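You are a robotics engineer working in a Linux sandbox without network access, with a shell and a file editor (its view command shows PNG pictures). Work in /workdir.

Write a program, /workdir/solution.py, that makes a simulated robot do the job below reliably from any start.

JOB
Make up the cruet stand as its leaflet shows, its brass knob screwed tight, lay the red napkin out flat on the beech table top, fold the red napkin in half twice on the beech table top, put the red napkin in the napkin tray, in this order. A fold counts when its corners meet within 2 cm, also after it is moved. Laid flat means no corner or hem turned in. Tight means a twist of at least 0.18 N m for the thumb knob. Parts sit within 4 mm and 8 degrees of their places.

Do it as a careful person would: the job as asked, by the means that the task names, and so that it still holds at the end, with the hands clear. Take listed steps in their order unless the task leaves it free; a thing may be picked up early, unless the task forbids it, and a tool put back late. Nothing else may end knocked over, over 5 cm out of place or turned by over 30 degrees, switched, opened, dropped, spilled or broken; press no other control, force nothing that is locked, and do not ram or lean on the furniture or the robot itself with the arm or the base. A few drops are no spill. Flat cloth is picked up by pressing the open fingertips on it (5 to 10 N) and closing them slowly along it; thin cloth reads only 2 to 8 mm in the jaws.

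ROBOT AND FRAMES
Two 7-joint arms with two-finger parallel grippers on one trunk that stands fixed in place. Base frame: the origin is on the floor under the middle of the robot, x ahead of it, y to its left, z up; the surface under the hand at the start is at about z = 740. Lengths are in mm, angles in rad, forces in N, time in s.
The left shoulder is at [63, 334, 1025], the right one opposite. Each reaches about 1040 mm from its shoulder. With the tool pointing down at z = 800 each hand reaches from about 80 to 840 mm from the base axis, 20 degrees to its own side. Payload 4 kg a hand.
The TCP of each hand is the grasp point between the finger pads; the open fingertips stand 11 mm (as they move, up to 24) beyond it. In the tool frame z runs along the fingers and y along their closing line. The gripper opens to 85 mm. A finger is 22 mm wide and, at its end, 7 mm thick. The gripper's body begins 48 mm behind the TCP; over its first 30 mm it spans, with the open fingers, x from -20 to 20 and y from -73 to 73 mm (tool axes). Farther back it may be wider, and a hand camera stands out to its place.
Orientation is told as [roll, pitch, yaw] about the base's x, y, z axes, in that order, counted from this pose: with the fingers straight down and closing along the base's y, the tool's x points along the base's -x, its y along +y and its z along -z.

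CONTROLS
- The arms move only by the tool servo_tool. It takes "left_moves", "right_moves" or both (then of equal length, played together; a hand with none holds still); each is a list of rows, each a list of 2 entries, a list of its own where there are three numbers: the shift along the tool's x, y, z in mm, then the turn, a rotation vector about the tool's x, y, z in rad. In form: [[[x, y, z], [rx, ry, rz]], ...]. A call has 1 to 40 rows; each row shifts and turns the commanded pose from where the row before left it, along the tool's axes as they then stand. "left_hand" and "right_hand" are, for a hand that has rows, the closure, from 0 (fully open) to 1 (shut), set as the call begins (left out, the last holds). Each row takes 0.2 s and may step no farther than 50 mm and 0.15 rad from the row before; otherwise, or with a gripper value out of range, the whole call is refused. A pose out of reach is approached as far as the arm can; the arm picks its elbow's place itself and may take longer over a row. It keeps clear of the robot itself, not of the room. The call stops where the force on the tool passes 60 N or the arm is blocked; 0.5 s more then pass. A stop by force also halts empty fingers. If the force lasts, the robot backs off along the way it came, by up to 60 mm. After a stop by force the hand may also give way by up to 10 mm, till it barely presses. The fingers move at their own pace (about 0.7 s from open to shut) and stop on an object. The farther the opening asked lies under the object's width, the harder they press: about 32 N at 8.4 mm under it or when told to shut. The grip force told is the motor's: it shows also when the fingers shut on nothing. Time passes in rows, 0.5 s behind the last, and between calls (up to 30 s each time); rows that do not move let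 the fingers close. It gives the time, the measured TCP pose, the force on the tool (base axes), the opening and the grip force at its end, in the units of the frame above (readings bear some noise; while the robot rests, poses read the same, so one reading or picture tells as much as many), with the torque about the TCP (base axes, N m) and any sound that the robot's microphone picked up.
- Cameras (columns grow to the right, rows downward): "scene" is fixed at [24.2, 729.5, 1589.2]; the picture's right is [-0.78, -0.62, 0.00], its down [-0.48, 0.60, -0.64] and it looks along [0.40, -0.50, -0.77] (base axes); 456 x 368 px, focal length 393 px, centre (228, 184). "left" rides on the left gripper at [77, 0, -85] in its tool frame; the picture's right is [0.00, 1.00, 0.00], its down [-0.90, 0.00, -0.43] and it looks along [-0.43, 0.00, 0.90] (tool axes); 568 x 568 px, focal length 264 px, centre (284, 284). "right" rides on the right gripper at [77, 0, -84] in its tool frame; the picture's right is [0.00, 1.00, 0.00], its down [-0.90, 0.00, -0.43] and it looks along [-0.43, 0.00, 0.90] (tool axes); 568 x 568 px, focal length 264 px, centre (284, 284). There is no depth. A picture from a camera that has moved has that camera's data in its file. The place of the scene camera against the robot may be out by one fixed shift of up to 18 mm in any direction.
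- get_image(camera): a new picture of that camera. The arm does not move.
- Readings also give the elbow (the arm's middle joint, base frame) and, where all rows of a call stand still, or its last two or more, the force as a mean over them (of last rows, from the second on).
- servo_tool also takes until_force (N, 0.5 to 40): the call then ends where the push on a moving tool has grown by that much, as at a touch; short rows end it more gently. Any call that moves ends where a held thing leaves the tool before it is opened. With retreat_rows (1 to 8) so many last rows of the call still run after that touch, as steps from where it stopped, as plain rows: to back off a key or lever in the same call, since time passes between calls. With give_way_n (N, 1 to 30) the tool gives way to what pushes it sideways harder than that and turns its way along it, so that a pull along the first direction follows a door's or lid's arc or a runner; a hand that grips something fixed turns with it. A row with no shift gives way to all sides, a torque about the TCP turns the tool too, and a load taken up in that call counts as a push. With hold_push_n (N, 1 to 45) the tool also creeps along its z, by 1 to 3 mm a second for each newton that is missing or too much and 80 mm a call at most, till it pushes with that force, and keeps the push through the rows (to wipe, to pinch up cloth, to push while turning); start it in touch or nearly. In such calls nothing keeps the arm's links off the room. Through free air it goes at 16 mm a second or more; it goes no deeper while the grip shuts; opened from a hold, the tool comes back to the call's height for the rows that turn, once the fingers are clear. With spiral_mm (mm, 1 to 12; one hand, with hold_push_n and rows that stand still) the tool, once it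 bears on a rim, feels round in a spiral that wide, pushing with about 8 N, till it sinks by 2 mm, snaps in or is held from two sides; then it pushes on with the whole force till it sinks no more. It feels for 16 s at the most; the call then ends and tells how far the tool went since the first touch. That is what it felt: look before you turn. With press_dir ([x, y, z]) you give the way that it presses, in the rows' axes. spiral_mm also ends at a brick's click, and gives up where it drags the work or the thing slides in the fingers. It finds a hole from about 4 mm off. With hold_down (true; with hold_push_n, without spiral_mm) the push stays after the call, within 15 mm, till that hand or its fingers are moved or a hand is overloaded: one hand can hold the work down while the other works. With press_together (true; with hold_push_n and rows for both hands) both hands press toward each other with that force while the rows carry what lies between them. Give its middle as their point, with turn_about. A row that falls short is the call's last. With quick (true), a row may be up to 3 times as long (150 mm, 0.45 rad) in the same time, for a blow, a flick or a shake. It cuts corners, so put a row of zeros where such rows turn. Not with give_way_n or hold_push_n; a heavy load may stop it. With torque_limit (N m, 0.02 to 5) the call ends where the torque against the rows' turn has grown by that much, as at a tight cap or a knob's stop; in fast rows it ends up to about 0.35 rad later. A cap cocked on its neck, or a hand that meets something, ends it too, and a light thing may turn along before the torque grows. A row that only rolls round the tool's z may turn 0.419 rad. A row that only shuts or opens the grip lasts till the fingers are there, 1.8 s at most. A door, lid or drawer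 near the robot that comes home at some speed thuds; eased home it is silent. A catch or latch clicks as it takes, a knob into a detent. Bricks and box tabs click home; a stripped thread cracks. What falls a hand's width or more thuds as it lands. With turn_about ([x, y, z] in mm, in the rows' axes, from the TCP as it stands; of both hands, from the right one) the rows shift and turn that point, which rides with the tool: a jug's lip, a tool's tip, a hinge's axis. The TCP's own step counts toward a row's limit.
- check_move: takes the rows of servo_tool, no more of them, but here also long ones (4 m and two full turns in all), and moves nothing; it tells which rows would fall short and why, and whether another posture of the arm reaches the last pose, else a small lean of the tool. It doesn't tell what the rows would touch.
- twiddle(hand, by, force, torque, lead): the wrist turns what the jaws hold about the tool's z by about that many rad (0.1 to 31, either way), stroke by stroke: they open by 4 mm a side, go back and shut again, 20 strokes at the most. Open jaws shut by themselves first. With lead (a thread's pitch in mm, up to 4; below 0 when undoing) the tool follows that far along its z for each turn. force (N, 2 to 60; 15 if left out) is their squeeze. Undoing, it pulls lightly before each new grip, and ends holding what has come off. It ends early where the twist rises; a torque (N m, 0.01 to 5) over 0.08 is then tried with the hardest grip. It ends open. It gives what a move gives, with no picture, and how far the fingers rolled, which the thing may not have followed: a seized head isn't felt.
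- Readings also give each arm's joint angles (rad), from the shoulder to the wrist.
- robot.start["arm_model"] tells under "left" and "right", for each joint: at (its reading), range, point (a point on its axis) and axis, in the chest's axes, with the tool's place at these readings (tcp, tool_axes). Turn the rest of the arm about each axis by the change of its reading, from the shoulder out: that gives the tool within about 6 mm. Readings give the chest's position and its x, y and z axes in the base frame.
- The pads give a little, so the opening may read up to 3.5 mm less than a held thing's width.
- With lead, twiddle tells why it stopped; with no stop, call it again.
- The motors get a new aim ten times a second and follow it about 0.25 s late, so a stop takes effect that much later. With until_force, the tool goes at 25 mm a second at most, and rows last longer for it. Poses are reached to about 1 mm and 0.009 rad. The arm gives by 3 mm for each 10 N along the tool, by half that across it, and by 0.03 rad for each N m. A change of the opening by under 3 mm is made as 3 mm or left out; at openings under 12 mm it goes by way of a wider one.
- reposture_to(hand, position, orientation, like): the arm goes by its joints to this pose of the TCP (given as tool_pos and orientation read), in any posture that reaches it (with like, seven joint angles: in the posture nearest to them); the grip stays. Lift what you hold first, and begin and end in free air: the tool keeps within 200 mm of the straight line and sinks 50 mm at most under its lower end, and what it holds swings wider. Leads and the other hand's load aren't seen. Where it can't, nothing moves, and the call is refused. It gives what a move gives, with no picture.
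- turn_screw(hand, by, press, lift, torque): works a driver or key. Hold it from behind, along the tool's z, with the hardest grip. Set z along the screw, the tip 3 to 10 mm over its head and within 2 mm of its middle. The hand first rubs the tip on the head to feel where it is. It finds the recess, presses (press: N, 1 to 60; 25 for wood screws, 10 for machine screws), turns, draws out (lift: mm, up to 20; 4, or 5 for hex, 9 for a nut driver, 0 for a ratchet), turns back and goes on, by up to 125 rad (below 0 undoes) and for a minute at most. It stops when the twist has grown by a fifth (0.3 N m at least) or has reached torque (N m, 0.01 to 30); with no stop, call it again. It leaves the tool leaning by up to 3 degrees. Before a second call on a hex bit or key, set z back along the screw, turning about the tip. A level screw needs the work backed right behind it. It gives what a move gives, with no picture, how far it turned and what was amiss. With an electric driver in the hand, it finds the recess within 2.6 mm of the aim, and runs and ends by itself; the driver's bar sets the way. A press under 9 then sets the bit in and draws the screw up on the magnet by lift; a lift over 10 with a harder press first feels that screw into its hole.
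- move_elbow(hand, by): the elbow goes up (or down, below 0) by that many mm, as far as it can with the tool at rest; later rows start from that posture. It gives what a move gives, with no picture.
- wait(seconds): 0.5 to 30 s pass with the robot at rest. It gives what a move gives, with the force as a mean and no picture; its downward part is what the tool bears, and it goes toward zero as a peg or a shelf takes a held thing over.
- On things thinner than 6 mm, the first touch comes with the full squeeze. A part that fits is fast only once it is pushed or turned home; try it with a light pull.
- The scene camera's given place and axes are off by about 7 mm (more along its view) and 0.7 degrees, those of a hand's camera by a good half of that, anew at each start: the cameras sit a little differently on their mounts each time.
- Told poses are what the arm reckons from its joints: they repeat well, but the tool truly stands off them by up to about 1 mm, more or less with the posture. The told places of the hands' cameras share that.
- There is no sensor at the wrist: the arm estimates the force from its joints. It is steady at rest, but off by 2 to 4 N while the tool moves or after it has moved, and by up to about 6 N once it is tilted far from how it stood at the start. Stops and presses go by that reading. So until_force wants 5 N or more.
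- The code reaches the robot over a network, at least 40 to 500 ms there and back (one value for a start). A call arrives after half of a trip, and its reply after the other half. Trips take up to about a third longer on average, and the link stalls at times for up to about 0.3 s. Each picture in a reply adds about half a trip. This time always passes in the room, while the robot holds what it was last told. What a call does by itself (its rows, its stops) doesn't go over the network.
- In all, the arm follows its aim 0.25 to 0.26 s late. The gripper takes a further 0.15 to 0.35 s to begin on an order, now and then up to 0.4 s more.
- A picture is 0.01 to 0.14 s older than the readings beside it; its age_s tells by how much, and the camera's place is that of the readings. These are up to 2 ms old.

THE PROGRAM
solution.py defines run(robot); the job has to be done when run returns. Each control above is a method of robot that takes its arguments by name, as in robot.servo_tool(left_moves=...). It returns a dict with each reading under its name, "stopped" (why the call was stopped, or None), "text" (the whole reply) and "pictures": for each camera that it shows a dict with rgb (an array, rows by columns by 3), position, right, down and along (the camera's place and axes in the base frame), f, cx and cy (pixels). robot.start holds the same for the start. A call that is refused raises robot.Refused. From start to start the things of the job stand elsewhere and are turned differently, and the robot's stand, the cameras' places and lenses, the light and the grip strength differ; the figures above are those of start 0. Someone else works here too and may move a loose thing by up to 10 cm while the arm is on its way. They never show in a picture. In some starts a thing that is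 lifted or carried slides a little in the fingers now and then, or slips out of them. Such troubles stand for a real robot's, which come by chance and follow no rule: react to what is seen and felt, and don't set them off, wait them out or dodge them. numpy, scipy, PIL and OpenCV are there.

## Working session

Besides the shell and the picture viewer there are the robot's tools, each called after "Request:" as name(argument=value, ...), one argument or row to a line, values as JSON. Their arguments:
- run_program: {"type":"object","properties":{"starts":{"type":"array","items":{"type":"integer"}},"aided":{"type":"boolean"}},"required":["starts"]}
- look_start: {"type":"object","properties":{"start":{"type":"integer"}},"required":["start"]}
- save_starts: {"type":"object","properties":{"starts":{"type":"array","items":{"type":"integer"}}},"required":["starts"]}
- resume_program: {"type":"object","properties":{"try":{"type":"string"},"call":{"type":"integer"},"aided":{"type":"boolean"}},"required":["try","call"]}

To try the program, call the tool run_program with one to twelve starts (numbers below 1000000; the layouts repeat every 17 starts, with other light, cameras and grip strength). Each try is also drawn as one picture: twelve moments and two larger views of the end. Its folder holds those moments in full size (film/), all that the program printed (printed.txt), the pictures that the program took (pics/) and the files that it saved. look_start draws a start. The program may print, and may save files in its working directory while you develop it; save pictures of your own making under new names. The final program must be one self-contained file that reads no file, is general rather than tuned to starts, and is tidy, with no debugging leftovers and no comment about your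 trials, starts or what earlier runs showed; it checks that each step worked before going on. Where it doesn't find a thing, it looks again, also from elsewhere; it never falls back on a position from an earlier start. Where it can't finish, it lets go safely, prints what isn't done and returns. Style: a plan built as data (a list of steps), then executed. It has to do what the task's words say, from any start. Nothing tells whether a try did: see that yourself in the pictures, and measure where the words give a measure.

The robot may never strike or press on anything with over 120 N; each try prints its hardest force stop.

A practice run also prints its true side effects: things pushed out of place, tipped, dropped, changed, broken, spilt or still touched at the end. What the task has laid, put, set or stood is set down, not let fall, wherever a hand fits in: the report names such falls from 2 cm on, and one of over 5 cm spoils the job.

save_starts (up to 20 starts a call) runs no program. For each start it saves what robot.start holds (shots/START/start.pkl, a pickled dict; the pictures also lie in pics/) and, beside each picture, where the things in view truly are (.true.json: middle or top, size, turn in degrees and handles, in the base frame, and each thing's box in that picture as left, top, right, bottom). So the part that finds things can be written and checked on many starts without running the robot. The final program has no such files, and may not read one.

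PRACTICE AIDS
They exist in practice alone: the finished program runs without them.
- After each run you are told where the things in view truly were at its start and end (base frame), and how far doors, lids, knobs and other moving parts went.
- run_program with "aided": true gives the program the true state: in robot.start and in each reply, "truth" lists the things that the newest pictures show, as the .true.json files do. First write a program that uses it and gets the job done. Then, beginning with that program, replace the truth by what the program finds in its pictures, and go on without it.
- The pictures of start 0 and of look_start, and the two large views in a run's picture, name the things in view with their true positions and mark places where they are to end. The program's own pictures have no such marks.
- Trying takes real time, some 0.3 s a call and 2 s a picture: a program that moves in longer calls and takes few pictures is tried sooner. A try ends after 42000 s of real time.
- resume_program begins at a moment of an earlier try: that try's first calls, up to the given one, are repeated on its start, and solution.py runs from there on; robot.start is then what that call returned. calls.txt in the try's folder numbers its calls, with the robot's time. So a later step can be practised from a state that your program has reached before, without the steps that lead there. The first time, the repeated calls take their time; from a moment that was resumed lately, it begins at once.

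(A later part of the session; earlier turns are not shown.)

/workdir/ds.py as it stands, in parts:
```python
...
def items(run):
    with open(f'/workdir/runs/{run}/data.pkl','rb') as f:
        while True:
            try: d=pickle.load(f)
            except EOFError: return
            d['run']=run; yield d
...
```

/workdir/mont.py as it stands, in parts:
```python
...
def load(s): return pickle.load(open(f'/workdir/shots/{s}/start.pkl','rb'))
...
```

```bash
cd /workdir; cat src/e_cruet.py
```

```text
# ---------------------------------------------------------------- making up the cruet stand

PAD = 12.0
YAWS = np.radians(np.arange(0, 360, 7.5))
TIP_LEAN = np.radians(62)
THREAD_LEAD = 1.5
KNOB_TORQUES = (0.3, 0.3, 0.3, 0.24, 0.24, 0.22, 0.22)


class Cruet:
    """The left hand's work on the cruet stand."""

    hand = "left"

    def __init__(self, place):
        self.place, self.body = place, place.body
        self.stand, self.board, self.held = None, np.zeros((0, 3)), None
        self.loose, self.fitted, self.mirages, self.surveys = {}, [], [], 0

    # ---- looking

    def survey(self):
        """Look over the left half of the table from four sides, each time from a little elsewhere."""
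        place, eye = self.place, self.place.eyes[self.hand]
        aside = 45 * heading(2.4 * self.surveys) * min(self.surveys, 1)
        self.surveys += 1
        place.park("right")
        views = [place.view_from(self.hand, aside + [x, y, 1090], down(0, lean))
                 for x, y, lean in ((420, 470, 0), (420, 110, 0), (610, 110, 0.2), (610, 470, 0.2))]
        if self.stand is None:
            calibrate(eye, views)
            stand = find_stand(views)
            place.table = Table(views, stand)
            close = [place.view_from(self.hand, at(stand.middle - 20 * heading(yaw), 930), down(yaw))
                     for yaw in (0, 2.1, -2.1)]
            stand = read_wells(close, find_stand(close[-1:]))
            unmoved = [view for view in views + close if fit_stand([view], stand)[1] > 60]
            self.stand = refine_mount(eye, stand, views, unmoved)
        else:
            self.stand = find_stand(views, self.stand)
        self.loose = {}
        for shape in SHAPES:
            part = None if shape in self.fitted else self.search(views, shape)
            if part:
                self.loose[shape] = part
        if POST in self.loose and self.loose[POST].foot[2] > BOARD_TOP - 4:
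            self.board = fit_board(views, self.loose[POST])

    def search(self, views, shape, near=None):
        """Find a loose part on the table, else on the stand."""
        def allowed(points):
            fine = self.place.table.may_bear(points) & ((self.stand.outside_by(points) < 4) == on_stand)
            if near is not None:
                fine &= np.linalg.norm((points - near)[..., :2], axis=-1) < 140
            others = [part for part in self.loose.values() if part.shape is not shape] + self.fitted_parts()
            for other in others + [part for part in self.mirages if part.shape is shape]:
                for share in (-0.3, 0, 0.3):
                    along = other.middle + other.axis * share * other.shape.height
                    fine &= np.linalg.norm((points - along)[..., :2], axis=-1) > other.shape.radius + 6
            return fine

        for on_stand, grounds in ((False, [TABLE, BOARD_TOP] if shape is POST else [TABLE]),
                                  (True, [STAND_TOP, WELL_FLOOR])):
            part = find_part(views, shape, allowed, grounds)
            if part or near is not None and self.stand.outside_by(near) > 30:
                return part
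        return None

    def views_around(self, point, height):
        """Three pictures of a place: from either side, and last from over it."""
        return [self.place.view_from(self.hand, at(point + offset, height), TOOL_DOWN)
                for offset in ([10, -75, 0], [10, 75, 0], [0, 0, 0])]

    def examine(self, shape):
        """Find a loose part and take a close look at it."""
        for _ in range(5):
            if shape not in self.loose:
                self.survey()
            rough = self.loose.pop(shape, None)
            if rough is None:
                continue
            views = self.views_around(rough.middle, CLEAR + 14)
            found = self.search(views, shape, near=rough.middle)
            if found and apart(found.middle, rough.middle) < 30:
                part = study_part(views, found)
                if shape is KNOB and part.toppled and not part.inverted and part.axis @ rough.axis < 0:
                    part = Part(shape, part.middle, -part.swing, part.score)
                if part.score > 0.35 and min(part.shows_in([view]) for view in views) > 0.1:
                    self.loose[shape] = part
                    return part
                self.mirages.append(found)
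            elif found:
                self.loose[shape] = found
        self.mirages = []
        raise Failed(f"the {shape.name} was not found")

    def home(self, shape):
        """A part as it sits when it is fitted."""
        if shape in BOTTLES:
            return Part(shape, self.stand.seat(shape.tint) + UP * shape.height / 2)
        return Part(shape, self.stand.middle + UP * (shape.height / 2 + (POST.height if shape is KNOB else 0)))

    def fitted_parts(self):
        return [self.home(shape) for shape in self.fitted]

    def look_at_stand(self):
        views = self.views_around(self.stand.middle - [25, 0, 0], 950)
        try:
            self.stand = find_stand(views, self.stand)
        except Failed:
            self.survey()
            views = self.views_around(self.stand.middle - [25, 0, 0], 950)
            self.stand = find_stand(views, self.stand)
        return views

    def is_home(self, views, shape):
        home = self.home(shape)
        part = fit_outline(views, home, np.eye(3), [1, 1, 3, FIXED, FIXED], (5, 3, 2))
        return part.score + 0.4 * part.shows_in(views) > 0.48 and np.linalg.norm(part.middle - home.middle) < 5

    # ---- choosing poses

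    def obstacles(self, without):
        parts = [part for part in (*self.loose.values(), *self.fitted_parts()) if part.shape is not without]
        return np.vstack([self.stand.cloud(), self.board, self.place.table.leaflet_cloud()]
                         + [part.cloud() for part in parts])

    def rate(self, poses, opening, cloud):
        """How good these poses are for the hand, by room around it, reach and wrist; below 0 is no good."""
        arm, worth, wrist = self.body.arms[self.hand], [], []
        for index, (position, axes) in enumerate(poses):
            near = cloud[np.linalg.norm(cloud - position, axis=1) < 330]
            room = clearance(position, axes, opening, near) if len(near) else np.inf
            if room < 1.5 or arm.stretch(position, axes) > 0.99:
                return -1.0
            joints, miss = self.body.foresee(self.hand, poses[:index + 1])
            worth.append(20 + min(room, 12) - min(miss, 30) - 30 * max(abs(joints[5]) - 1.85, 0))
            wrist.append(joints[6])
        winding = abs(wrap((max(wrist) + min(wrist)) / 2)) + np.ptp(wrist) / 2
        return min(worth) - 30 * max(winding - 2.6, 0)

    def grip_pose(self, part, axes):
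        """The pose that has a part's gripping place between the pads, with the fingers off the ground."""
        shape = part.shape
        height = shape.height - shape.grip_height if part.inverted else shape.grip_height
        position = part.foot + part.axis * height - PAD * axes[:, 2]
        ground = max(part.middle[2] - shape.half_height(part.tilt), TABLE)
        return at(position, max(position[2], ground + 2.5 + droop(axes, 2 * shape.radius))), axes

    def grip_from_above(self, part, leans=(0.0,), rises=(0.0,)):
        outward = bearing(part.middle - self.body.arms[self.hand].shoulder)
        lying = 0.3 < part.tilt < 2.8
        yaws = bearing(part.axis) + np.add.outer([0, np.pi], [-0.2, 0, 0.2]).ravel() if lying else YAWS
        cloud, opening = self.obstacles(part.shape), 2 * part.shape.radius + 18
        for lean, rise in itertools.product(leans, rises):
            options = [self.grip_pose(part.moved(UP * rise, np.eye(3)), down(yaw, lean, outward)) for yaw in yaws]
            rated = [(self.rate([pose], opening, cloud) + np.cos(yaw) - 40 * abs(pose[1][2, 1]) * (not lying)
                      - 10 * abs(pose[1][:, 1] @ part.axis) * lying, pose) for yaw, pose in zip(yaws, options)]
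            worth, pose = max(rated, key=lambda option: option[0])
            if worth > 5:
                return pose
        return None

    def tipping(self, part, way, cloud):
        """The worth, the grip and the last pose for tipping a part so that its end along `way` comes down."""
        shape = part.shape
        grip = self.grip_pose(part, down(way + np.pi, TIP_LEAN, way))
        swing = turn(np.cross(UP, heading(way)) * np.pi / 2)
        after = (grip[0] + UP * max(shape.grip_height - shape.radius, 3), swing @ grip[1])
        return self.rate([grip, after], 2 * shape.radius + 18, cloud), grip, after

    def tipping_ways(self, spot):
        """The headings in which the arm can tip a thing: about at right angles to its reach."""
        return bearing(spot - self.body.arms[self.hand].shoulder) + np.array([-1.2, -0.8, -1.6, 1.2, 0.8, 1.6])

    def best_tipping(self, part):
        """Hover over a part ready to tip it where it lies; None if the arm can't do that there."""
        ways = self.tipping_ways(part.middle) if part.inverted else [bearing(-part.axis)]
        cloud = self.obstacles(part.shape)
        options = sorted((self.tipping(part, way, cloud) for way in ways), key=lambda option: -option[0])
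        for worth, grip, after in options[:2]:
            if worth > 25:
                self.hover(part, grip, then=[after])
                if self.body.reaches(self.hand, [grip, (grip[0] + 60 * UP, grip[1]), (grip[0] + 60 * UP, after[1]), after]):
                    return grip, after
        return None

    def free_spots(self, cloud, here):
        """A few other places on the table with much room around them, at an easy reach; the best first."""
        table = self.place.table
        spots = mesh(np.arange(table.front + 90, table.leaflet_foot - 80, 20),
                     np.arange(table.left - 520, table.left - 60, 20), TABLE).reshape(-1, 3)
        room = np.linalg.norm(spots[:, None, :2] - cloud[None, ::3, :2], axis=2).min(1)
        reach = np.linalg.norm((spots - self.body.arms[self.hand].shoulder)[:, :2], axis=1)
        chosen = [here]
        for index in np.argsort(np.maximum(np.abs(reach - 510) - 60, 0) - np.minimum(room, 110)):
            if len(chosen) < 9 and room[index] > 45 and all(apart(spots[index], other) > 55 for other in chosen):
                chosen.append(spots[index])
        if len(chosen) == 1:
            raise Failed("there is no free spot on the table")
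        return chosen[1:]

    # ---- handling

    def in_hand(self):
        position, axes = self.body.pose(self.hand)
        return self.held.moved(position, axes)

    def hold(self, part):
        position, axes = self.body.pose(self.hand)
        self.held = part.moved(-axes.T @ position, axes.T)

    def check_width(self, shape):
        if not -8 < self.body.width(self.hand) - 2 * shape.radius < 9:
            raise Failed(f"the {shape.name} is not between the fingers")

    def hover(self, part, grip, then=()):
        self.place.travel(self.hand, *grip, CLEAR + droop(grip[1], 0), opening=2 * part.shape.radius + 18, then=then)

    def pick_up(self, part, grip):
        """Take a part that the hand hovers over."""
        body, place, hand, shape = self.body, self.place, self.hand, part.shape
        position, axes = grip
        place.lower(hand, position, axes)
        body.settle(hand, position, axes)
        views = [place.look(hand)]
        seen = fit_outline(views, part, np.eye(3), [3, 3, FIXED, FIXED, FIXED])
        sight = np.linspace(views[0].camera()[0], part.middle + 10 * UP, 30)
        hidden = np.linalg.norm(self.obstacles(shape)[:, None] - sight[:-5], axis=2).min() < 8
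        if hidden or apart(seen.middle, part.middle) < 2.5:
            seen = part
        if not hidden and (seen.shows_in(views) < 0.15 or apart(seen.middle, part.middle) > 6):
            raise Failed(f"the {shape.name} is no longer where it was")
        body.settle(hand, position + seen.middle - part.middle, axes)
        body.jaws(hand, 0)
        self.check_width(shape)
        del self.loose[shape]
        self.hold(seen)
        self.held = self.held.moved([0, -self.held.middle[1], 0], np.eye(3))
        body.shift(hand, 25 * UP, step=10)
        self.check_width(shape)

    def carry(self, position, axes):
        """Bring the held part over a position, above all else on the table."""
        level = CLEAR + max(np.linalg.norm(self.held.cloud(), axis=1).max(), droop(axes, 0))
        self.place.travel(self.hand, position, axes, level)
        self.check_width(self.held.shape)

    def release(self):
        self.body.jaws(self.hand, 2 * self.held.shape.radius + 14)
        self.held = None
        position, axes = self.body.aim[self.hand]
        above = at(position, max(position[2] + 15, CLEAR + droop(axes, 0)))
        self.body.go(self.hand, above, self.body.leaning(self.hand, above, axes, 0.99), step=25)

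    def touch_down(self, lowest, highest, force=6):
        """Lower the hand till the part bears, which it can between two heights of the TCP; gives the height."""
        height = np.inf
        for _ in range(6):
            touched = self.body.go(self.hand, at(self.body.aim[self.hand][0], lowest), until_force=force)
            before, height = height, self.body.pose(self.hand)[0][2]
            if not touched or height < highest or before - height < 3:
                break
        return height

    def set_down(self, spot, axes):
        """Put the held part on the table at a spot, with the hand in these axes."""
        part = self.held.moved(np.zeros(3), axes)
        position = at(spot, TABLE + part.shape.half_height(part.tilt)) - part.middle
        self.place.lower(self.hand, at(position, min(position[2] + 45, self.body.aim[self.hand][0][2])), axes)
        self.touch_down(position[2] - 12, position[2] + 8)
        self.loose[part.shape] = self.in_hand()
        self.release()

    def put_aside(self):
        """Take the held part to a free spot; unless it is upright, to one where it can be tipped up."""
        part, axes = self.in_hand(), self.body.aim[self.hand][1]
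        shape, cloud = part.shape, self.obstacles(part.shape)
        spots = self.free_spots(cloud, part.middle)
        spot = spots[0]
        if part.toppled:
            def worth(option):
                middles, swings = resting(shape, np.array([[*option[0][:2], option[1] + np.pi]]), TABLE, np.pi / 2)
                return round(self.tipping(Part(shape, middles[0], swings[0]), option[1], cloud)[0])

            spot, way = max(((spot, way) for spot in spots for way in self.tipping_ways(spot)), key=worth)
            if not part.inverted:
                axes = turn(UP * (way - bearing(-part.axis))) @ axes
        self.carry(at(spot - axes @ self.held.middle, CLEAR), axes)
        self.set_down(spot, axes)

    def fetch(self, shape):
        """Get a part upright into the hand, first standing it up or bringing it in reach if need be."""
        for _ in range(7):
            part = self.examine(shape)
            upright = part.tilt < 0.1 and part.score > (0.7 if shape is KNOB else 0.45)
            grip = self.grip_from_above(part) if upright else None
            if grip:
                self.hover(part, grip)
                return self.pick_up(part, grip)
            tip = self.best_tipping(part) if part.toppled else None
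            if tip:
                grip, (_, tipped) = tip
                self.pick_up(part, grip)
                self.body.shift(self.hand, 35 * UP, step=15)
                try:
                    self.body.go(self.hand, self.body.aim[self.hand][0], tipped, swing=0.1)
                except OutOfReach:
                    tipped = grip[1]
                self.set_down(part.middle, tipped)
                continue
            grip = self.grip_from_above(part, leans=(0.0, 0.25, -0.2, 0.5, -0.4), rises=(0, 5, 10))
            if grip is None:
                raise Failed(f"there is no room for the fingers around the {shape.name}")
            self.hover(part, grip)
            self.pick_up(part, grip)
            self.put_aside()
        raise Failed(f"the {shape.name} would not stand upright")

    def pose_over(self, foot, axes):
        """The TCP position that puts the held part's foot at a point."""
        return foot - axes @ self.held.foot

    def present(self, shape, entry):
        """Bring the held part's foot just over the place where it goes in, at the height `entry`."""
        cloud, home = self.obstacles(shape), self.home(shape)
        inward = bearing(self.stand.middle - home.middle) if shape in BOTTLES else 0.0

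        def worth(yaw):
            poses = [(self.pose_over(at(home.foot, z), down(yaw)), down(yaw)) for z in (home.foot[2], entry + 10)]
            rating = self.rate(poses, 2 * shape.radius + 14, cloud[cloud[:, 2] > STAND_TOP])
            return rating + 4 * np.cos(yaw - inward) if rating > 0 else -9

        yaw = max(YAWS, key=worth)
        if worth(yaw) < 0:
            raise Failed(f"the hand has no way to the place of the {shape.name}")
        axes = down(yaw)
        self.carry(self.pose_over(home.foot, axes), axes)
        view = self.place.look(self.hand)
        self.stand = find_stand([view], self.stand)
        if apart(self.home(shape).middle, home.middle) > 8:
            return self.present(shape, entry)
        slid = max((self.in_hand().moved(-UP * by, np.eye(3)) for by in range(-2, 22, 2)),
                   key=lambda part: fit_outline([view], part, axes, [FIXED] * 5, (2,)).score)
        seen = fit_outline([view], slid, axes, [0.1, FIXED, 3, FIXED, FIXED], (3, 2))
        if seen.score < (0.33 if shape is KNOB else 0.25):
            raise Failed(f"the {shape.name} has turned in the fingers")
        self.hold(seen)
        position = self.pose_over(at(self.home(shape).foot, entry + 6), axes)
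        self.place.lower(self.hand, position, axes)
        self.body.settle(self.hand, position, axes)
        return position[2] - 6

    def insert(self, shape, entry):
        """Lower the held part into its place, feeling for the opening if it meets the rim."""
        rim = self.present(shape, entry)
        seated = rim - entry + self.home(shape).foot[2]
        height = self.touch_down(seated - 8, rim + 4)
        if height > seated + 3:
            self.body.play({self.hand: [self.body.aim[self.hand]] * 2}, hold_push_n=8, spiral_mm=5)
            height = self.touch_down(seated - 8, seated + 4, force=9)
        if height > seated + 22:
            raise Failed(f"the {shape.name} does not go home")

    # ---- steps

    def fit(self, shape):
        """Put the post over the rod, or a bottle into the well of its colour."""
        if shape not in self.loose and self.is_home(self.look_at_stand(), shape):
            return self.fitted.append(shape)
        self.fetch(shape)
        self.insert(shape, STAND_TOP if shape in BOTTLES else ROD_TOP)
        self.release()
        if not self.is_home(self.look_at_stand(), shape):
            raise Failed(f"the {shape.name} does not sit in its place")
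        self.fitted.append(shape)

    def knob_height(self):
        """How far the knob stands over its seat, or None if it isn't on the rod."""
        views, home = self.look_at_stand(), self.home(KNOB)
        rough = max((home.moved(UP * rise, np.eye(3)) for rise in range(0, 15, 2)),
                    key=lambda part: part.shows_in(views, alone=True))
        part = fit_outline(views, rough, np.eye(3), [2, 2, 4, FIXED, FIXED], (4, 3, 2))
        on_rod = part.shows_in(views) > 0.3 and apart(part.middle, home.middle) < 4
        return part.middle[2] - home.middle[2] if on_rod else None

    def twist_knob(self, by, torque=KNOB_TORQUES[0]):
        """Turn the knob on; tells whether it came tight."""
        reply = self.body.call("twiddle", hand=self.hand, by=by, lead=THREAD_LEAD, torque=torque)
        self.body.aim[self.hand] = self.body.pose(self.hand)
        return "torque asked for" in (reply["stopped"] or "")

    def start_knob(self):
        if KNOB not in self.loose and self.knob_height() is not None:
            return
        self.fetch(KNOB)
        rim = self.pose_over(at(self.stand.middle, ROD_TOP), TOOL_DOWN)[2]
        self.present(KNOB, ROD_TOP)
        if self.touch_down(rim - 8, rim + 4, force=5) < rim - 6:
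            raise Failed("the knob missed the rod")
        self.twist_knob(9)
        self.release()
        if self.knob_height() is None:
            raise Failed("the knob did not take the thread")

    def tighten_knob(self):
        rise = self.knob_height()
        if rise is None:
            self.start_knob()
            rise = self.knob_height() or 0.0
        position = self.home(KNOB).middle + UP * (rise + PAD + 1)
        self.place.travel(self.hand, position, TOOL_DOWN, ROD_TOP + 55, opening=44)
        self.place.lower(self.hand, position, TOOL_DOWN)
        self.body.settle(self.hand, position, TOOL_DOWN)
        tight = any(self.twist_knob(31, torque) for torque in KNOB_TORQUES[0 if rise > 2 else 2:])
        self.body.shift(self.hand, 45 * UP, step=20)
        rise = self.knob_height()
        if not tight or rise is None or rise > 3.5:
            raise Failed("the knob is not screwed down tight")
        self.fitted = [shape for shape in self.fitted if shape is not KNOB] + [KNOB]

    def move_stand(self, spot):
        """Carry the stand by its top to a spot, just off the table."""
        body, place, hand = self.body, self.place, self.hand
        top, width = (self.home(KNOB).middle, 2 * KNOB.radius) if KNOB in self.fitted else (at(self.stand.middle, ROD_TOP - 3), 8)
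        way = at(spot, 0) - at(top, 0)
        yaw = bearing(top + way / 2 - body.arms[hand].shoulder)
        axes = min((body.leaning(hand, end + 50 * UP, down(yaw)) for end in (top, top + way)), key=lambda r: -r[2, 2])
        position = top - PAD * axes[:, 2] + UP * 11 * abs(axes[2, 0])
        place.travel(hand, position, axes, ROD_TOP + 55, opening=44)
        place.lower(hand, position, axes)
        body.jaws(hand, 0)
        if abs(body.width(hand) - width) > 7:
            raise Failed("the cruet stand is not between the fingers")
        body.shift(hand, 11 * UP, step=4)
        body.shift(hand, way, step=10)
        body.go(hand, position + way, step=4)
        body.jaws(hand, 44)
        body.shift(hand, 45 * UP, step=20)
        self.stand = Stand(top + way, self.stand.angle, self.stand.tints)
        self.look_at_stand()

    def stand_spots(self):
        """Places on the beech top to which the stand can be carried straight, past all that lies about."""
        table, here = self.place.table, self.stand.middle
        spots = mesh(np.arange(table.front + 100, table.leaflet_foot - 100, 10),
                     np.arange(table.left - 450, table.left - 95, 10), STAND_TOP).reshape(-1, 3)
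        cloud = np.vstack([self.board, table.leaflet_cloud()[:1]] + [part.cloud() for part in self.loose.values()])
        axes = turn(UP * (self.stand.angle - np.pi / 4))
        local, ways = (cloud[::2] - here) @ axes, (spots - here) @ axes
        least = np.minimum(np.abs(local[:, :2]).max(1) - 0.5, STAND_HALF + 10)
        free = [(np.abs(local - share * ways[:, None])[..., :2].max(2) > least).all(1) for share in np.linspace(0, 1, 16)]
        return spots[np.all(free, 0)]

    def bring_stand_in_reach(self):
        arm = self.body.arms[self.hand]

        def stretch(middle):
            return max(arm.stretch(at(middle + self.stand.well(index) - self.stand.middle, 860), TOOL_DOWN)
                       for index in range(4))

        if stretch(self.stand.middle) > 0.995:
            spots = [spot for spot in self.stand_spots() if stretch(spot) < 0.97]
            if spots:
                self.move_stand(min(spots, key=lambda spot: apart(spot, self.stand.middle)))

    def clear_stand_away(self):
        """Move the finished stand to the left, so that the middle of the table is free."""
        arm = self.body.arms[self.hand]
        spots = [spot for spot in self.stand_spots() if arm.stretch(at(spot, 930), TOOL_DOWN) < 0.97]
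        if spots:
            best = max(spots, key=lambda spot: spot[1] - 0.1 * apart(spot, self.stand.middle))
            if best[1] > self.stand.middle[1] + 25:
                self.move_stand(best)

    def check(self):
        """Make sure that all parts still sit in their places."""
        views = self.look_at_stand()
        for shape in BOTTLES:
            if not self.is_home(views, shape):
                self.fitted = [other for other in self.fitted if other is not shape]
                self.fit(shape)

    def let_go(self):
        """Set down what the hand still holds and draw it clear; what is known of the parts no longer counts."""
        body, hand = self.body, self.hand
        body.play({hand: [body.aim[hand]] * 3})
        if self.held is not None and body.width(hand) > 8:
            try:
                self.put_aside()
            except Failed:
                self.touch_down(TABLE + 20, TABLE + 30)
        self.held, self.loose = None, {}
        body.jaws(hand, max(body.width(hand) + 14, 44))
        self.place.withdraw(hand)
```

```bash
cd /workdir; grep -n -B8 -A3 '^!! FAILED' runs/124_start38/log.txt | cut -c1-330 | head -24; cat runs/124_start38/printed.txt | head -20
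```

```text
209-#201   pic left [[610.0, -124.0, 759.0], [573.0, -307.0, 756.0], [730.0, -357.0, 757.0], [742.0, -178.0, 757.0]] 0.32
210-#202 532.1 servo L1 [279.9, 488.4, 800.4] [-0.0, 0.0, -0.26] q[2.4, -0.4, 0.3, -1.9] F[2, 2, 1] w53.2 g0.1  [1s] 
211-#203 532.9 servo L1 [279.0, 486.9, 800.3] [0.0, -0.0, -0.27] q[2.4, -0.4, 0.3, -1.9] F[2, 1, 1] w53.2 g0.1  [1s] 
212-#204 533.6 servo L1 [280.5, 487.4, 800.3] [-0.0, 0.0, -0.26] q[2.4, -0.4, 0.3, -1.9] F[2, 3, -1] w53.2 g0.0  [1s] 
213-#205 534.3 servo L1 [279.4, 487.6, 799.5] [0.0, -0.0, -0.26] q[2.4, -0.4, 0.3, -1.9] F[3, 3, 0] w53.2 g0.1  [1s] 
214-#206 536.0 servo L1 [279.6, 487.8, 799.8] [0.0, -0.0, -0.26] q[2.4, -0.4, 0.3, -1.9] F[2, 3, 0] w36.0 g36.8  [2s] 
215-#207 537.1 servo L3 [279.6, 488.0, 824.7] [0.0, -0.0, -0.26] q[2.4, -0.3, 0.4, -1.9] F[2, 3, 0] w36.0 g36.6  [1s] 
216-#208 538.5 servo L3 [278.4, 487.5, 949.5] [0.0, -0.0, -0.26] q[2.2, -0.0, 0.9, -2.2] F[2, 1, 0] w0.0 g10.2 stopped in row 3 (left hand): the held thing left the tool; the commanded p [1s] 
217:!! FAILED put the pepper shaker in its well 208 stopped in row 3 (left hand): the held thing left the tool; the commanded pose is now the measured one
218-#209 539.7 servo L3 [278.4, 487.4, 949.8] [0.0, -0.0, -0.26] q[2.2, -0.0, 0.9, -2.2] F[2, 1, 1] w0.0 g29.5  [1s] 
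219-#210 541.0 servo L1 [278.4, 487.4, 949.8] [0.0, -0.0, -0.26] q[2.2, -0.0, 0.9, -2.2] F[2, 1, 1] w44.4 g0.0  [1s] {'heard': 'crash'}
220-#211 541.8 servo L1 [278.4, 487.4, 949.8] [0.0, -0.0, -0.26] q[2.2, -0.0, 0.9, -2.2] F[2, 1, 1] w44.4 g0.0  [1s] 
--
288-#277 702.2 servo L5 [456.0, 85.2, 1089.8] [0.0, 0.0, -0.0] q[1.3, -0.1, 1.5, 2.7] F[2, 2, -1] w85.2 g0.1  [1s] 
289-#278   pic left [[610.0, -124.0, 759.0], [573.0, -307.0, 756.0], [730.0, -357.0, 757.0], [742.0, -178.0, 757.0]] 0.32
290-#279 703.9 servo L5 [646.2, 84.5, 1088.5] [0.0, -0.2, -0.0] q[0.7, -0.1, 1.5, 2.8] F[2, 2, -2] w85.2 g0.1  [1s] 
291-#280 704.6 servo L1 [648.1, 85.5, 1090.7] [0.0, -0.2, -0.0] q[0.7, -0.1, 1.5, 2.8] F[2, 3, 0] w85.2 g0.0  [0s] 
292-#281   pic left [[610.0, -124.0, 759.0], [573.0, -307.0, 756.0], [730.0, -357.0, 757.0], [742.0, -178.0, 757.0]] 0.32
293-#282 707.7 servo L8 [649.5, 443.4, 1089.5] [-0.0, -0.2, 0.0] q[0.9, 0.5, 1.5, 3.1] F[1, 2, 0] w85.2 g0.0  [2s] 
294-#283 709.2 servo L1 [646.9, 448.5, 1090.3] [-0.0, -0.2, 0.0] q[0.9, 0.5, 1.5, 3.1] F[2, 3, -1] w85.2 g0.0  [1s] 
295-#284   pic left [[610.0, -124.0, 759.0], [573.0, -307.0, 756.0], [730.0, -357.0, 757.0], [742.0, -178.0, 757.0]] 0.32
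296:!! FAILED put the pepper shaker in its well 284 the pepper shaker was not found
297-#285 713.5 servo L3 [646.8, 448.6, 1090.6] [-0.0, -0.2, 0.0] q[0.9, 0.5, 1.5, 3.1] F[2, 3, -1] w85.2 g0.1  [3s] 
298-#286 714.3 servo L1 [646.8, 448.6, 1090.6] [-0.0, -0.2, 0.0] q[0.9, 0.5, 1.5, 3.1] F[2, 3, -1] w85.2 g0.2  [1s] 
Trouble with 'put the pepper shaker in its well': stopped in row 3 (left hand): the held thing left the tool; the commanded pose is now the measured one
Trouble with 'put the pepper shaker in its well': the pepper shaker was not found
Trouble with 'put the pepper shaker in its well': the pepper shaker was not found
Not done: put the pepper shaker in its well; put the salt shaker in its well; make room on the beech top; make sure the knob is tight; check the cruet stand; find the tray and the basket; lay the napkin out flat; fold the napkin in half; check the first fold; fold the napkin in half again; check the second fold; put the napkin in the tray; check the napkin in the tray
```

```bash
cd /workdir; cat runs/124_start44/printed.txt | cut -c1-200 | head; cat runs/124_start50/printed.txt | cut -c1-200| head; cat > /tmp/tr.py <<'E'
import sys,pickle,numpy as np
d,name=sys.argv[1],sys.argv[2]; last=None
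with open(f'/workdir/runs/{d}/data.pkl','rb') as f:
    while True:
        try: r=pickle.load(f)
        except EOFError: break
        t=[t for t in r['truth'] or [] if t['name']==name and 'centre' in t]
        if t:
            k={a:b for a,b in t[0].items() if a not in('name','box','handles','size')}
            if k!=last: print(r['n'],k); last=k
E
python3 /tmp/tr.py 124_start44 'thumb knob' | head -30;  python3 /tmp/tr.py 124_start50 'cruet stand'; grep -n '^== \|^!!' runs/124_start50/log.txt runs/124_start44/log.txt| cut -c1-150
```

```text
Trouble with 'start the knob on the thread': the thumb knob would not stand upright
Trouble with 'start the knob on the thread': the thumb knob is no longer where it was
Trouble with 'start the knob on the thread': the thumb knob would not stand upright
Not done: start the knob on the thread; screw the knob down; bring the wells within reach; put the rice vinegar cruet in its well; put the sesame oil cruet in its well; put the pepper shaker in its we
Trouble with 'put the sesame oil cruet in its well': the cruet stand does not show clearly
Trouble with 'put the sesame oil cruet in its well': the cruet stand does not show clearly
Trouble with 'put the sesame oil cruet in its well': the cruet stand does not show clearly
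Not done: put the sesame oil cruet in its well; put the pepper shaker in its well; put the salt shaker in its well; make room on the beech top; make sure the knob is tight; check the cruet stand; find
4 {'centre': [353.0, 390.0, 751.0], 'yaw': -68.0, 'tilt': 180, 'foot_top_z': [740.0, 762.0]}
73 {'centre': [494.0, 225.0, 751.0], 'yaw': -68.0, 'tilt': 180, 'foot_top_z': [740.0, 762.0]}
98 {'centre': [454.0, 164.0, 751.0], 'yaw': -68.0, 'tilt': 180, 'foot_top_z': [740.0, 762.0]}
119 {'centre': [449.0, 164.0, 754.0], 'yaw': -2.0, 'tilt': 90, 'foot_top_z': [734.0, 773.0]}
145 {'centre': [392.0, -75.0, 754.0], 'yaw': -2.0, 'tilt': 90, 'foot_top_z': [734.0, 773.0]}
168 {'centre': [494.0, 223.0, 754.0], 'yaw': -35.0, 'tilt': 90, 'foot_top_z': [734.0, 773.0]}
186 {'centre': [456.0, 165.0, 754.0], 'yaw': 178.0, 'tilt': 90, 'foot_top_z': [734.0, 773.0]}
209 {'centre': [456.0, 168.0, 751.0], 'yaw': 133.0, 'tilt': 180, 'foot_top_z': [740.0, 762.0]}
247 {'centre': [493.0, 223.0, 751.0], 'yaw': 134.0, 'tilt': 180, 'foot_top_z': [740.0, 762.0]}
255 {'centre': [483.0, 140.0, 751.0], 'yaw': 133.0, 'tilt': 180, 'foot_top_z': [740.0, 762.0]}
302 {'centre': [434.0, 166.0, 751.0], 'yaw': 135.0, 'tilt': 180, 'foot_top_z': [740.0, 762.0]}
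320 {'centre': [429.0, 165.0, 754.0], 'yaw': 177.0, 'tilt': 90, 'foot_top_z': [736.0, 771.0]}
343 {'centre': [397.0, -75.0, 754.0], 'yaw': 178.0, 'tilt': 90, 'foot_top_z': [736.0, 771.0]}
365 {'centre': [497.0, 228.0, 754.0], 'yaw': -35.0, 'tilt': 90, 'foot_top_z': [736.0, 771.0]}
384 {'centre': [456.0, 167.0, 754.0], 'yaw': 178.0, 'tilt': 90, 'foot_top_z': [736.0, 771.0]}
410 {'centre': [390.0, -76.0, 754.0], 'yaw': 180.0, 'tilt': 90, 'foot_top_z': [736.0, 771.0]}
4 {'centre': [702.0, 249.0, 803.0], 'yaw': -81.0, 'tilt': 0, 'foot_top_z': [740.0, 866.0]}
94 {'centre': [702.0, 249.0, 803.0], 'yaw': -84.0, 'tilt': 0, 'foot_top_z': [740.0, 866.0]}
runs/124_start50/log.txt:1:== STEP find the cruet stand and its parts 0
runs/124_start50/log.txt:21:== STEP put the post over the rod 19
runs/124_start50/log.txt:53:== STEP start the knob on the thread 50
runs/124_start50/log.txt:83:== STEP screw the knob down 79
runs/124_start50/log.txt:103:== STEP bring the wells within reach 98
runs/124_start50/log.txt:104:== STEP put the rice vinegar cruet in its well 98
runs/124_start50/log.txt:131:== STEP put the sesame oil cruet in its well 124
runs/124_start50/log.txt:155:!! FAILED put the sesame oil cruet in its well 147 the cruet stand does not show clearly
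runs/124_start50/log.txt:167:== STEP put the sesame oil cruet in its well 157
runs/124_start50/log.txt:206:!! FAILED put the sesame oil cruet in its well 195 the cruet stand does not show clearly
runs/124_start50/log.txt:218:== STEP put the sesame oil cruet in its well 205
runs/124_start50/log.txt:257:!! FAILED put the sesame oil cruet in its well 243 the cruet stand does not show clearly
runs/124_start44/log.txt:1:== STEP find the cruet stand and its parts 0
runs/124_start44/log.txt:20:== STEP put the post over the rod 18
runs/124_start44/log.txt:52:== STEP start the knob on the thread 49
runs/124_start44/log.txt:206:!! FAILED start the knob on the thread 202 the thumb knob would not stand upright
runs/124_start44/log.txt:213:== STEP start the knob on the thread 207
runs/124_start44/log.txt:262:!! FAILED start the knob on the thread 255 the thumb knob is no longer where it was
runs/124_start44/log.txt:269:== STEP start the knob on the thread 260
runs/124_start44/log.txt:444:!! FAILED start the knob on the thread 434 the thumb knob would not stand upright
```

```bash
cd /workdir; cat src/c_things.py
```

```text
# ---------------------------------------------------------------- the stand and its parts

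STAND_HALF, STAND_TOP, ROD_TOP = 68.0, TABLE + 26, TABLE + 126
WELL_RING, WELL_RADIUS, WELL_FLOOR = 55.0, 19.0, TABLE + 12
BOARD_TOP = TABLE + 12
FIXED = 1e-4


class Stand:
    """The cruet stand: its middle, the heading of its first well, and which tint each well has."""

    def __init__(self, middle, angle, tints=()):
        self.middle, self.angle, self.tints = at(middle, STAND_TOP), angle, tuple(tints)

    def well(self, index):
        return self.middle + WELL_RING * heading(self.angle + index * np.pi / 2)

    def seat(self, tint):
        return at(self.well(self.tints.index(tint)), WELL_FLOOR)

    def outside_by(self, points):
        """How far points lie beyond the stand's square outline."""
        local = (points - self.middle) @ turn(UP * (self.angle - np.pi / 4))
        return np.abs(local[..., :2]).max(-1) - STAND_HALF

    def edges(self, view, mount=None, seen_as=None):
        """The rims of the wells, and those sides of the top that stand out against the table."""
        rims = np.vstack([self.well(index) + WELL_RADIUS * ring(28) for index in range(4)])
        contours = [view.contour(rims, np.cross(UP, np.tile(ring(28), (4, 1))), mount)]
        for side in (np.arange(4) + 0.5) * np.pi / 2:
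            rough = seen_as or self
            if (view.told[0] - rough.middle) @ heading(rough.angle + side) < STAND_HALF - 10:
                outward, along = heading(self.angle + side), heading(self.angle + side + np.pi / 2)
                points = self.middle + STAND_HALF * outward + np.outer(np.linspace(-60, 60, 14), along)
                contours.append(view.contour(points, along, mount, coloured=True))
        return contours

    def cloud(self):
        top = mesh(*[np.linspace(-STAND_HALF, STAND_HALF, 18)] * 2, 0).reshape(-1, 3)
        rod = np.outer(np.arange(0, ROD_TOP - STAND_TOP + 1, 5), UP)
        return self.middle + np.vstack([top @ turn(UP * (self.angle - np.pi / 4)).T, rod])


def fit_stand(views, stand, reaches=(5, 3, 2)):
    """The stand's pose from its edges, and how many of their points agree."""
    pose, fitting = fit_edges(lambda x: [edge for view in views for edge in Stand(x, x[2]).edges(view, None, stand)],
                              [*stand.middle[:2], stand.angle], np.array([20, 20, 0.3]), reaches)
    return Stand(pose, pose[2], stand.tints), fitting


def find_stand(views, last=None):
    """Search the pictures for the grey square with four wells; `last` tells which well is which."""
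    xs, ys = np.arange(250, 1000, 2.5), np.arange(-300, 800, 2.5)
    plane = mesh(xs, ys, STAND_TOP)
    grey = np.maximum(mean_tint(views, "grey", plane), 0)
    ground = np.maximum(np.maximum(mean_tint(views, "beech", plane), mean_tint(views, "blue", plane)), 0)
    sign = (grey - ground).astype(np.float32)
    patch, tries = mesh(*[np.arange(-120, 121, 2.5)] * 2, STAND_TOP), []
    for angle in np.radians(np.arange(0, 90, 3)):
        model = Stand([0, 0], angle)
        beyond = model.outside_by(patch)
        to_well = np.min([np.linalg.norm(patch - model.well(index), axis=2) for index in range(4)], 0)
        face, border = (beyond < 0) & (to_well > WELL_RADIUS), (beyond > 0) & (beyond < 16)
        inside = cv2.filter2D(sign, -1, face / face.sum(), borderType=cv2.BORDER_CONSTANT)
        around = cv2.filter2D(-sign, -1, border / border.sum(), borderType=cv2.BORDER_CONSTANT)
        score = np.sqrt(np.maximum(inside, 0) * np.maximum(around, 0))
        i, j = np.unravel_index(score.argmax(), score.shape)
        tries.append((score[i, j], (xs[i], ys[j]), angle))
    score, middle, angle = max(tries)
    if score < 0.2:
        raise Failed("the cruet stand was not found")
    guesses = [Stand(middle, angle)]
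    if last is not None:
        guesses = [Stand(middle, last.angle + wrap(4 * (angle - last.angle)) / 4, last.tints)]
        guesses += [last] if apart(last.middle, middle) < 25 else []
    stand, fitting = max((fit_stand(views, guess) for guess in guesses), key=lambda fit: fit[1])
    if fitting < 35:
        raise Failed("the cruet stand does not show clearly")
    return stand


def read_wells(views, stand):
    """Tell from the wells' floors which bottle belongs where."""
    floors = [at(stand.well(index), WELL_FLOOR) + np.vstack([4 * ring(6), 9 * ring(12)]) for index in range(4)]
    shows = {tint: [mean_tint(views, tint, floor).mean() for floor in floors] for tint in BOTTLES.values()}
    order = max(itertools.permutations(shows), key=lambda tints: sum(shows[t][i] for i, t in enumerate(tints)))
    if sum(shows[tint][index] > 0 for index, tint in enumerate(order)) < 3:
        raise Failed("the colours of the wells cannot be made out")
    return Stand(stand.middle, stand.angle, order)


def refine_mount(eye, stand, open_views, stand_views):
    """Fit the camera's mount to its fingertips and to the stand seen from several sides at once."""
    fingers = finger_contour(open_views)

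    def contours(x):
        return [fingers(x[3:])] + [edge for view in stand_views for edge in Stand(x, x[2]).edges(view, x[3:], stand)]

    best, _ = fit_edges(contours, np.r_[stand.middle[:2], stand.angle, eye.mount], np.r_[20, 20, 0.3, MOUNT_SPREAD],
                        (4, 3, 2))
    eye.mount = best[3:]
    return Stand(best, best[2], stand.tints)


class Shape:
    """A turned part, from a profile of (height, radius, tint of the surface that follows)."""

    def __init__(self, name, profile, grip_height):
        self.name, self.grip_height = name, grip_height
        self.profile = np.array([corner[:2] for corner in profile], float)
        self.height, self.radius = self.profile.max(0)
        self.profile[:, 0] -= self.height / 2
        self.tints, self.tint = [corner[2] for corner in profile], profile[2][2]
        self.skins = {fine: self.skin(self.radius / (6 if fine else 3)) for fine in (False, True)}

    def skin(self, spacing):
        """Points all over the surface: their places about the middle, normals, areas and tints."""
        patches = []
        for first, second, tint in zip(self.profile, self.profile[1:], self.tints):
            length, (rise, flare) = np.linalg.norm(second - first), unit(second - first)
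            count = int(np.ceil(length / spacing))
            for index in range(count):
                height, radius = first + (second - first) * (index + 0.5) / count
                around = ring(max(4, int(2 * np.pi * radius / spacing))) @ turn(UP * 2.4 * index)
                area = 2 * np.pi * radius * length / count / len(around)
                patches += [(radius * way + height * UP, rise * way - flare * UP, area, tint) for way in around]
        return [np.array(column) for column in zip(*patches)]

    def outline(self, eye):
        """Points on the edges that show from a place in the part's own axes, and the edges' directions there."""
        slopes = [unit(step) for step in np.diff(self.profile, axis=0)]
        around, points, tangents = ring(40), [], []
        for index, (height, radius) in enumerate(self.profile[1:-1]):
            rim = radius * around + height * UP
            rays = (eye - rim) / np.linalg.norm(eye - rim, axis=1, keepdims=True)
            facing = [((rise * around - flare * UP) * rays).sum(1) for rise, flare in slopes[index:index + 2]]
            shows = (np.maximum(*facing) > 0.15) & (radius > 4)
            shows &= (np.minimum(*facing) < -0.05) | (self.tints[index] != self.tints[index + 1])
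            points += list(rim[shows])
            tangents += list(np.cross(UP, around[shows]))
        for first, second, (rise, flare) in zip(self.profile, self.profile[1:], slopes):
            if rise > 0.5 and first[1] > 4:
                cosine = (first[1] + flare * (eye[2] - first[0]) / rise) / max(np.hypot(*eye[:2]), 1e-6)
                for side in (-1, 1) if abs(cosine) < 1 else ():
                    way = heading(bearing(eye) + side * np.arccos(cosine))
                    for height, radius in np.linspace(first, second, int((second - first)[0] / 4) + 2)[1:-1]:
                        points.append(radius * way + height * UP)
                        tangents.append(flare * way + rise * UP)
        return np.array(points), np.array(tangents)

    def half_height(self, tilt):
        """Height of the middle over the ground that the part rests on."""
        tilt = np.asarray(tilt)[..., None]
        return (self.profile[:, 1] * np.abs(np.sin(tilt)) - self.profile[:, 0] * np.cos(tilt)).max(-1)

    def agreement(self, views, middles, swings, fine=False, alone=True):
        """How well the pictures show the part in each pose: its tints inside its outline and, if alone, not around."""
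        places, normals, areas, tints = self.skins[fine]
        axes = turn(swings).transpose(0, 2, 1)
        points, normals = middles[:, None] + places @ axes, normals @ axes
        total, seen = np.zeros(len(middles)), np.zeros(len(middles))
        for view in views:
            rays = view.camera()[0] - points
            facing = (rays * normals).sum(2) / np.linalg.norm(rays, axis=2)
            pixels, weight = view.project(points), np.maximum(facing, 0) * areas
            shown = np.zeros_like(facing)
            for tint in set(tints) - {"mirror"}:
                shown[:, tints == tint] = pick(view.tint(tint), pixels[:, tints == tint])
            rim = np.maximum(0.35 - np.abs(facing), 0) * areas * (tints == self.tint) * alone
            spill = np.maximum(view.tint_at(self.tint, points + 0.4 * self.radius * normals), 0)
            total += (shown * weight).sum(1) / weight.sum(1) - 0.6 * (spill * rim).sum(1) / (rim.sum(1) + 1e-6)
            seen += (pick(view.clear(), pixels) * weight).sum(1) / weight.sum(1)
        return total / np.maximum(seen, 0.8)


def bottle(name, tint, spout):
    body = [(0, 0, tint), (0, 15.5, tint), (2.6, 17.8, tint), (52, 17.8, tint), (62.2, 13.5, "mirror"),
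            (71, 13.5, "steel"), (76.4, 9, "steel")]
    top = [(76.4, 2.5, "steel"), (88, 2, "steel"), (88, 0, "")] if spout else [(76.4, 0, "")]
    return Shape(name, body + top, grip_height=48)


POST = Shape("handle post", [(0, 0, "hole"), (0, 4.4, "brown"), (0, 9.8, "brown"), (88, 9.8, "brown"),
                             (88, 4.4, "hole"), (88, 0, "")], grip_height=62)
KNOB = Shape("thumb knob", [(0, 0, "hole"), (0, 4.2, "yellow"), (0, 12.2, "yellow"), (1, 13.2, "yellow"),
                            (18, 13.2, "yellow"), (21.2, 10.9, "yellow"), (21.2, 0, "")], grip_height=11)
BOTTLES = {shape: shape.tint for shape in (
    bottle("rice vinegar cruet", "green", True), bottle("sesame oil cruet", "yellow", True),
    bottle("pepper shaker", "black", False), bottle("salt shaker", "white", False))}
SHAPES = (*BOTTLES, POST, KNOB)


class Part:
    """A part where it was seen: its middle and the swing that takes the vertical into its axis."""

    def __init__(self, shape, middle, swing=(0, 0, 0), score=1.0):
        self.shape, self.score = shape, score
        self.middle, self.swing = np.array(middle, float), np.array(swing, float)
        self.axis = turn(self.swing) @ UP
        self.tilt = float(np.arccos(np.clip(self.axis[2], -1, 1)))
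        self.toppled, self.inverted = self.tilt > 1.1, self.tilt > 2.3
        self.foot = self.middle - self.axis * shape.height / 2

    def moved(self, shift, axes):
        """The same part, turned about the origin and then shifted."""
        return Part(self.shape, shift + axes @ self.middle, rotvec_of(axes @ turn(self.swing)), self.score)

    def shows_in(self, views, alone=False):
        return float(self.shape.agreement(views, self.middle[None], self.swing[None], True, alone)[0])

    def cloud(self):
        return self.middle + self.shape.skins[False][0] @ turn(self.swing).T


def climb(score, start, steps, rounds):
    """Pattern search for the best parameters; score takes many rows of them at once."""
    best, steps = np.array(start, float), np.array(steps, float)
    single = np.vstack([np.eye(len(best)), -np.eye(len(best))])
    pairs = [a + b for a, b in itertools.combinations(single, 2) if np.any(a + b)]
    ways = np.vstack([np.zeros(len(best)), single, *pairs])
    for _ in range(rounds):
        for _ in range(6):
            scores = score(best + ways * steps)
            best = best + ways[scores.argmax()] * steps
            if scores.argmax() == 0:
                break
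        steps /= 2
    return best, float(scores.max())


def resting(shape, poses, ground, tilt):
    """Middles and swings for rows of (x, y, heading), on level ground with the axis at this tilt."""
    middles = np.c_[poses[:, :2], np.full(len(poses), ground + shape.half_height(tilt))]
    angles = poses[:, -1] if 0 < tilt < np.pi else np.zeros(len(poses))
    return middles, tilt * np.c_[-np.sin(angles), np.cos(angles), 0 * angles]


def fit_resting(views, shape, near, ground, tilt, reach=16.0, fine=False):
    """The best pose of a part that stands or lies on level ground near a place."""
    lying = 0 < tilt < np.pi
    offsets = np.linspace(-reach, reach, 5)
    poses = np.array(list(itertools.product(near[0] + offsets, near[1] + offsets,
                                            np.arange(12) * np.pi / 6 if lying else [0])))
    start = poses[shape.agreement(views, *resting(shape, poses, ground, tilt)).argmax()]
    count = 3 if lying else 2
    best, score = climb(lambda rows: shape.agreement(views, *resting(shape, rows, ground, tilt), fine),
                        start[:count], [reach / 4, reach / 4, 0.25][:count], 5 if fine else 3)
    middles, swings = resting(shape, best[None], ground, tilt)
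    return Part(shape, middles[0], swings[0], score)


def fit_outline(views, part, frame, spread, reaches=(6, 3, 2)):
    """Lay a part's outline on the pictures' edges; `spread` is how far it may shift along and tip about `frame`."""
    axes, outlines = turn(part.swing), []
    for view in views:
        points, tangents = part.shape.outline((view.camera()[0] - part.middle) @ axes)
        shown = view.sees(part.middle + points @ axes.T) > 0.9
        outlines.append((view, points[shown] @ axes.T, tangents[shown] @ axes.T))

    def contours(change):
        middle, tip = part.middle + frame @ change[:3], turn(frame[:, :2] @ change[3:])
        return [view.contour(middle + points @ tip.T, tangents @ tip.T, coloured=True)
                for view, points, tangents in outlines]

    change, fitting = fit_edges(contours, np.zeros(5), np.array(spread, float), reaches)
    share = fitting / max(sum(len(points) for _, points, _ in outlines), 20)
    swing = rotvec_of(turn(frame[:, :2] @ change[3:]) @ axes)
    return Part(part.shape, part.middle + frame @ change[:3], swing, share)


def find_part(views, shape, allowed, grounds, tilts=(0.0, np.pi / 2)):
    """Search the pictures for a part that stands or lies on one of these ground levels; None if it isn't there."""
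    fits = []
    for tilt in tilts:
        for ground in grounds:
            spacing = shape.radius * (0.7 if tilt else 0.45)
            plane = mesh(np.arange(200, 1000, spacing), np.arange(-450, 900, spacing), ground + shape.half_height(tilt))
            shown = [view.tint_at(shape.tint, plane) for view in views]
            likely = ndimage.maximum_filter(np.max(shown, 0) > 0.3, 3) & allowed(plane)
            order = np.argsort(-ndimage.maximum_filter(np.sum(shown, 0), 3)[likely])[:500 if tilt else 4000]
            poses = np.array([(x, y, angle) for x, y, _ in plane[likely][order]
                              for angle in np.arange(10 if tilt else 1) * np.pi / 5]).reshape(-1, 3)
            scores = np.concatenate([[]] + [shape.agreement(views, *resting(shape, poses[n:n + 300], ground, tilt))
                                            for n in range(0, len(poses), 300)])
            for _ in range(3 if len(poses) else 0):
                place = poses[scores.argmax(), :2]
                scores[np.linalg.norm(poses[:, :2] - place, axis=1) < 30] = -9
                part = fit_resting(views, shape, place, ground, tilt, reach=spacing)
                fits += [part] if allowed(part.middle) else []
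        if any(part.score > 0.5 for part in fits):
            break
    return max((part for part in fits if part.score > 0.25), key=lambda part: part.score, default=None)


def bore_darkness(views, part):
    """How much darker the middle of a part's foot looks than the face around it."""
    def light(view, radius):
        return pick(view.light, view.project(part.foot + radius * ring(12) @ turn(part.swing).T))

    return np.median([np.percentile(light(view, 8.5), 20) - light(view, 1.5).mean() for view in views])


def study_part(views, rough):
    """From close views: whether a part stands, stands on its head or lies, and just where."""
    shape, ground = rough.shape, rough.middle[2] - rough.shape.half_height(rough.tilt)
    standing, lying, inverted = (fit_resting(views, shape, rough.middle, ground, tilt, shape.radius / 2, fine=True)
                                 for tilt in (0.0, np.pi / 2, np.pi))
    if shape is KNOB and bore_darkness(views, inverted) > 0.5:
        return inverted
    if shape in BOTTLES and inverted.score > max(standing.score, lying.score):
        return inverted
    afloat = fit_outline(views, standing, np.eye(3), [4, 4, 6, FIXED, FIXED])
    grounded = abs(afloat.middle[2] - standing.middle[2]) < 2.6
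    if shape is KNOB and (not grounded or afloat.score < 0.7):
        middles, swings = resting(shape, np.c_[np.tile(afloat.middle[:2], (8, 1)), np.arange(8) * np.pi / 4], ground, 0.55)
        guesses = [standing, lying, *(Part(shape, middle, swing) for middle, swing in zip(middles, swings))]
        return max((fit_outline(views, guess, np.eye(3), [4, 4, 3, 0.1, 0.1], (4, 2)) for guess in guesses),
                   key=lambda part: part.score)
    if shape is not KNOB and lying.score > standing.score:
        return fit_outline(views, lying, np.eye(3), [4, 4, 4, FIXED, FIXED])
    return fit_outline(views, standing, np.eye(3), [4, 4, FIXED, FIXED, FIXED]) if grounded else afloat


def fit_board(views, post):
    """Points on the top of the peg board, which lies some way round the post on its peg."""
    corners = np.array([[-87.5, -27.5, 0], [27.5, -27.5, 0], [27.5, 27.5, 0], [-87.5, 27.5, 0]])
    sides = list(zip(corners, np.roll(corners, -1, 0)))
    outline = np.vstack([np.linspace(a, b, 16)[1:-1] for a, b in sides])
    outward = np.repeat([np.cross(unit(b - a), UP) for a, b in sides], 14, 0)

    def contrast(angle):
        inner, outer = ((outline + step * outward) @ turn(UP * angle).T + at(post.middle, BOARD_TOP) for step in (-3, 2))
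        return sum(np.clip(np.abs(pick(view.light, view.project(inner)) - pick(view.light, view.project(outer))), 0, 0.15)
                   @ view.sees(inner) for view in views)

    angle = max(np.radians(np.arange(0, 360, 1.5)), key=contrast)
    top = mesh(np.linspace(-87.5, 27.5, 24), np.linspace(-27.5, 27.5, 12), 0).reshape(-1, 3)
    peg = np.outer([6, 12, 18], UP)
    return np.vstack([top, peg]) @ turn(UP * angle).T + at(post.middle, BOARD_TOP)


# ---------------------------------------------------------------- the table

class Table:
    """The beech top: its front and left edges, where it is bare, and where the leaflet stands on it."""

    CELL = 5.0
    XS, YS = np.arange(150, 1150, CELL), np.arange(-750, 900, CELL)

    def __init__(self, views, stand):
        self.plane = mesh(self.XS, self.YS, TABLE)
        beech = np.max([view.tint_at("beech", self.plane) for view in views], 0) > 0.2
        labels, _ = ndimage.label(ndimage.binary_opening(beech, iterations=2))
        self.bare = labels == np.bincount(labels.ravel())[1:].argmax() + 1
        self.front = self.XS[np.argmax(self.bare.sum(1) > 60)]
        self.left = self.YS[::-1][np.argmax(self.bare.sum(0)[::-1] > 30)]
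        x, y = self.plane[..., 0], self.plane[..., 1]
        back = ~self.bare & (x > self.front + 380) & (y < self.left - 10) & (y > self.left - 560)
        back &= stand.outside_by(self.plane) > 8
        labels, count = ndimage.label(ndimage.binary_opening(back, np.ones((13, 13))))
        sheet = labels == np.bincount(labels.ravel())[1:].argmax() + 1
        self.leaflet_foot = x[sheet].min()
        across = y[sheet & (x < self.leaflet_foot + 60)]
        self.leaflet_span = across.min(), across.max()

    def leaflet_cloud(self):
        face = mesh(np.arange(0, 100, 3.0), np.arange(self.leaflet_span[0] - 5, self.leaflet_span[1] + 15, 10), 0)
        face[..., 2] = 2.7 * face[..., 0]
        return face.reshape(-1, 3) + [self.leaflet_foot, 0, TABLE]

    def may_bear(self, points):
        """Where a loose part can rest: on the beech top or the table beside it, off the leaflet and the basket."""
        x, y = points[..., 0], points[..., 1]
        behind = (x > self.leaflet_foot + 10) & (y > self.leaflet_span[0])
        behind |= (x > self.front + 240) & (y < self.left - 550)
        return (x > self.front - 3) & (x < self.front + 600) & (y < self.left + 200) & (y > self.left - 680) & ~behind
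```

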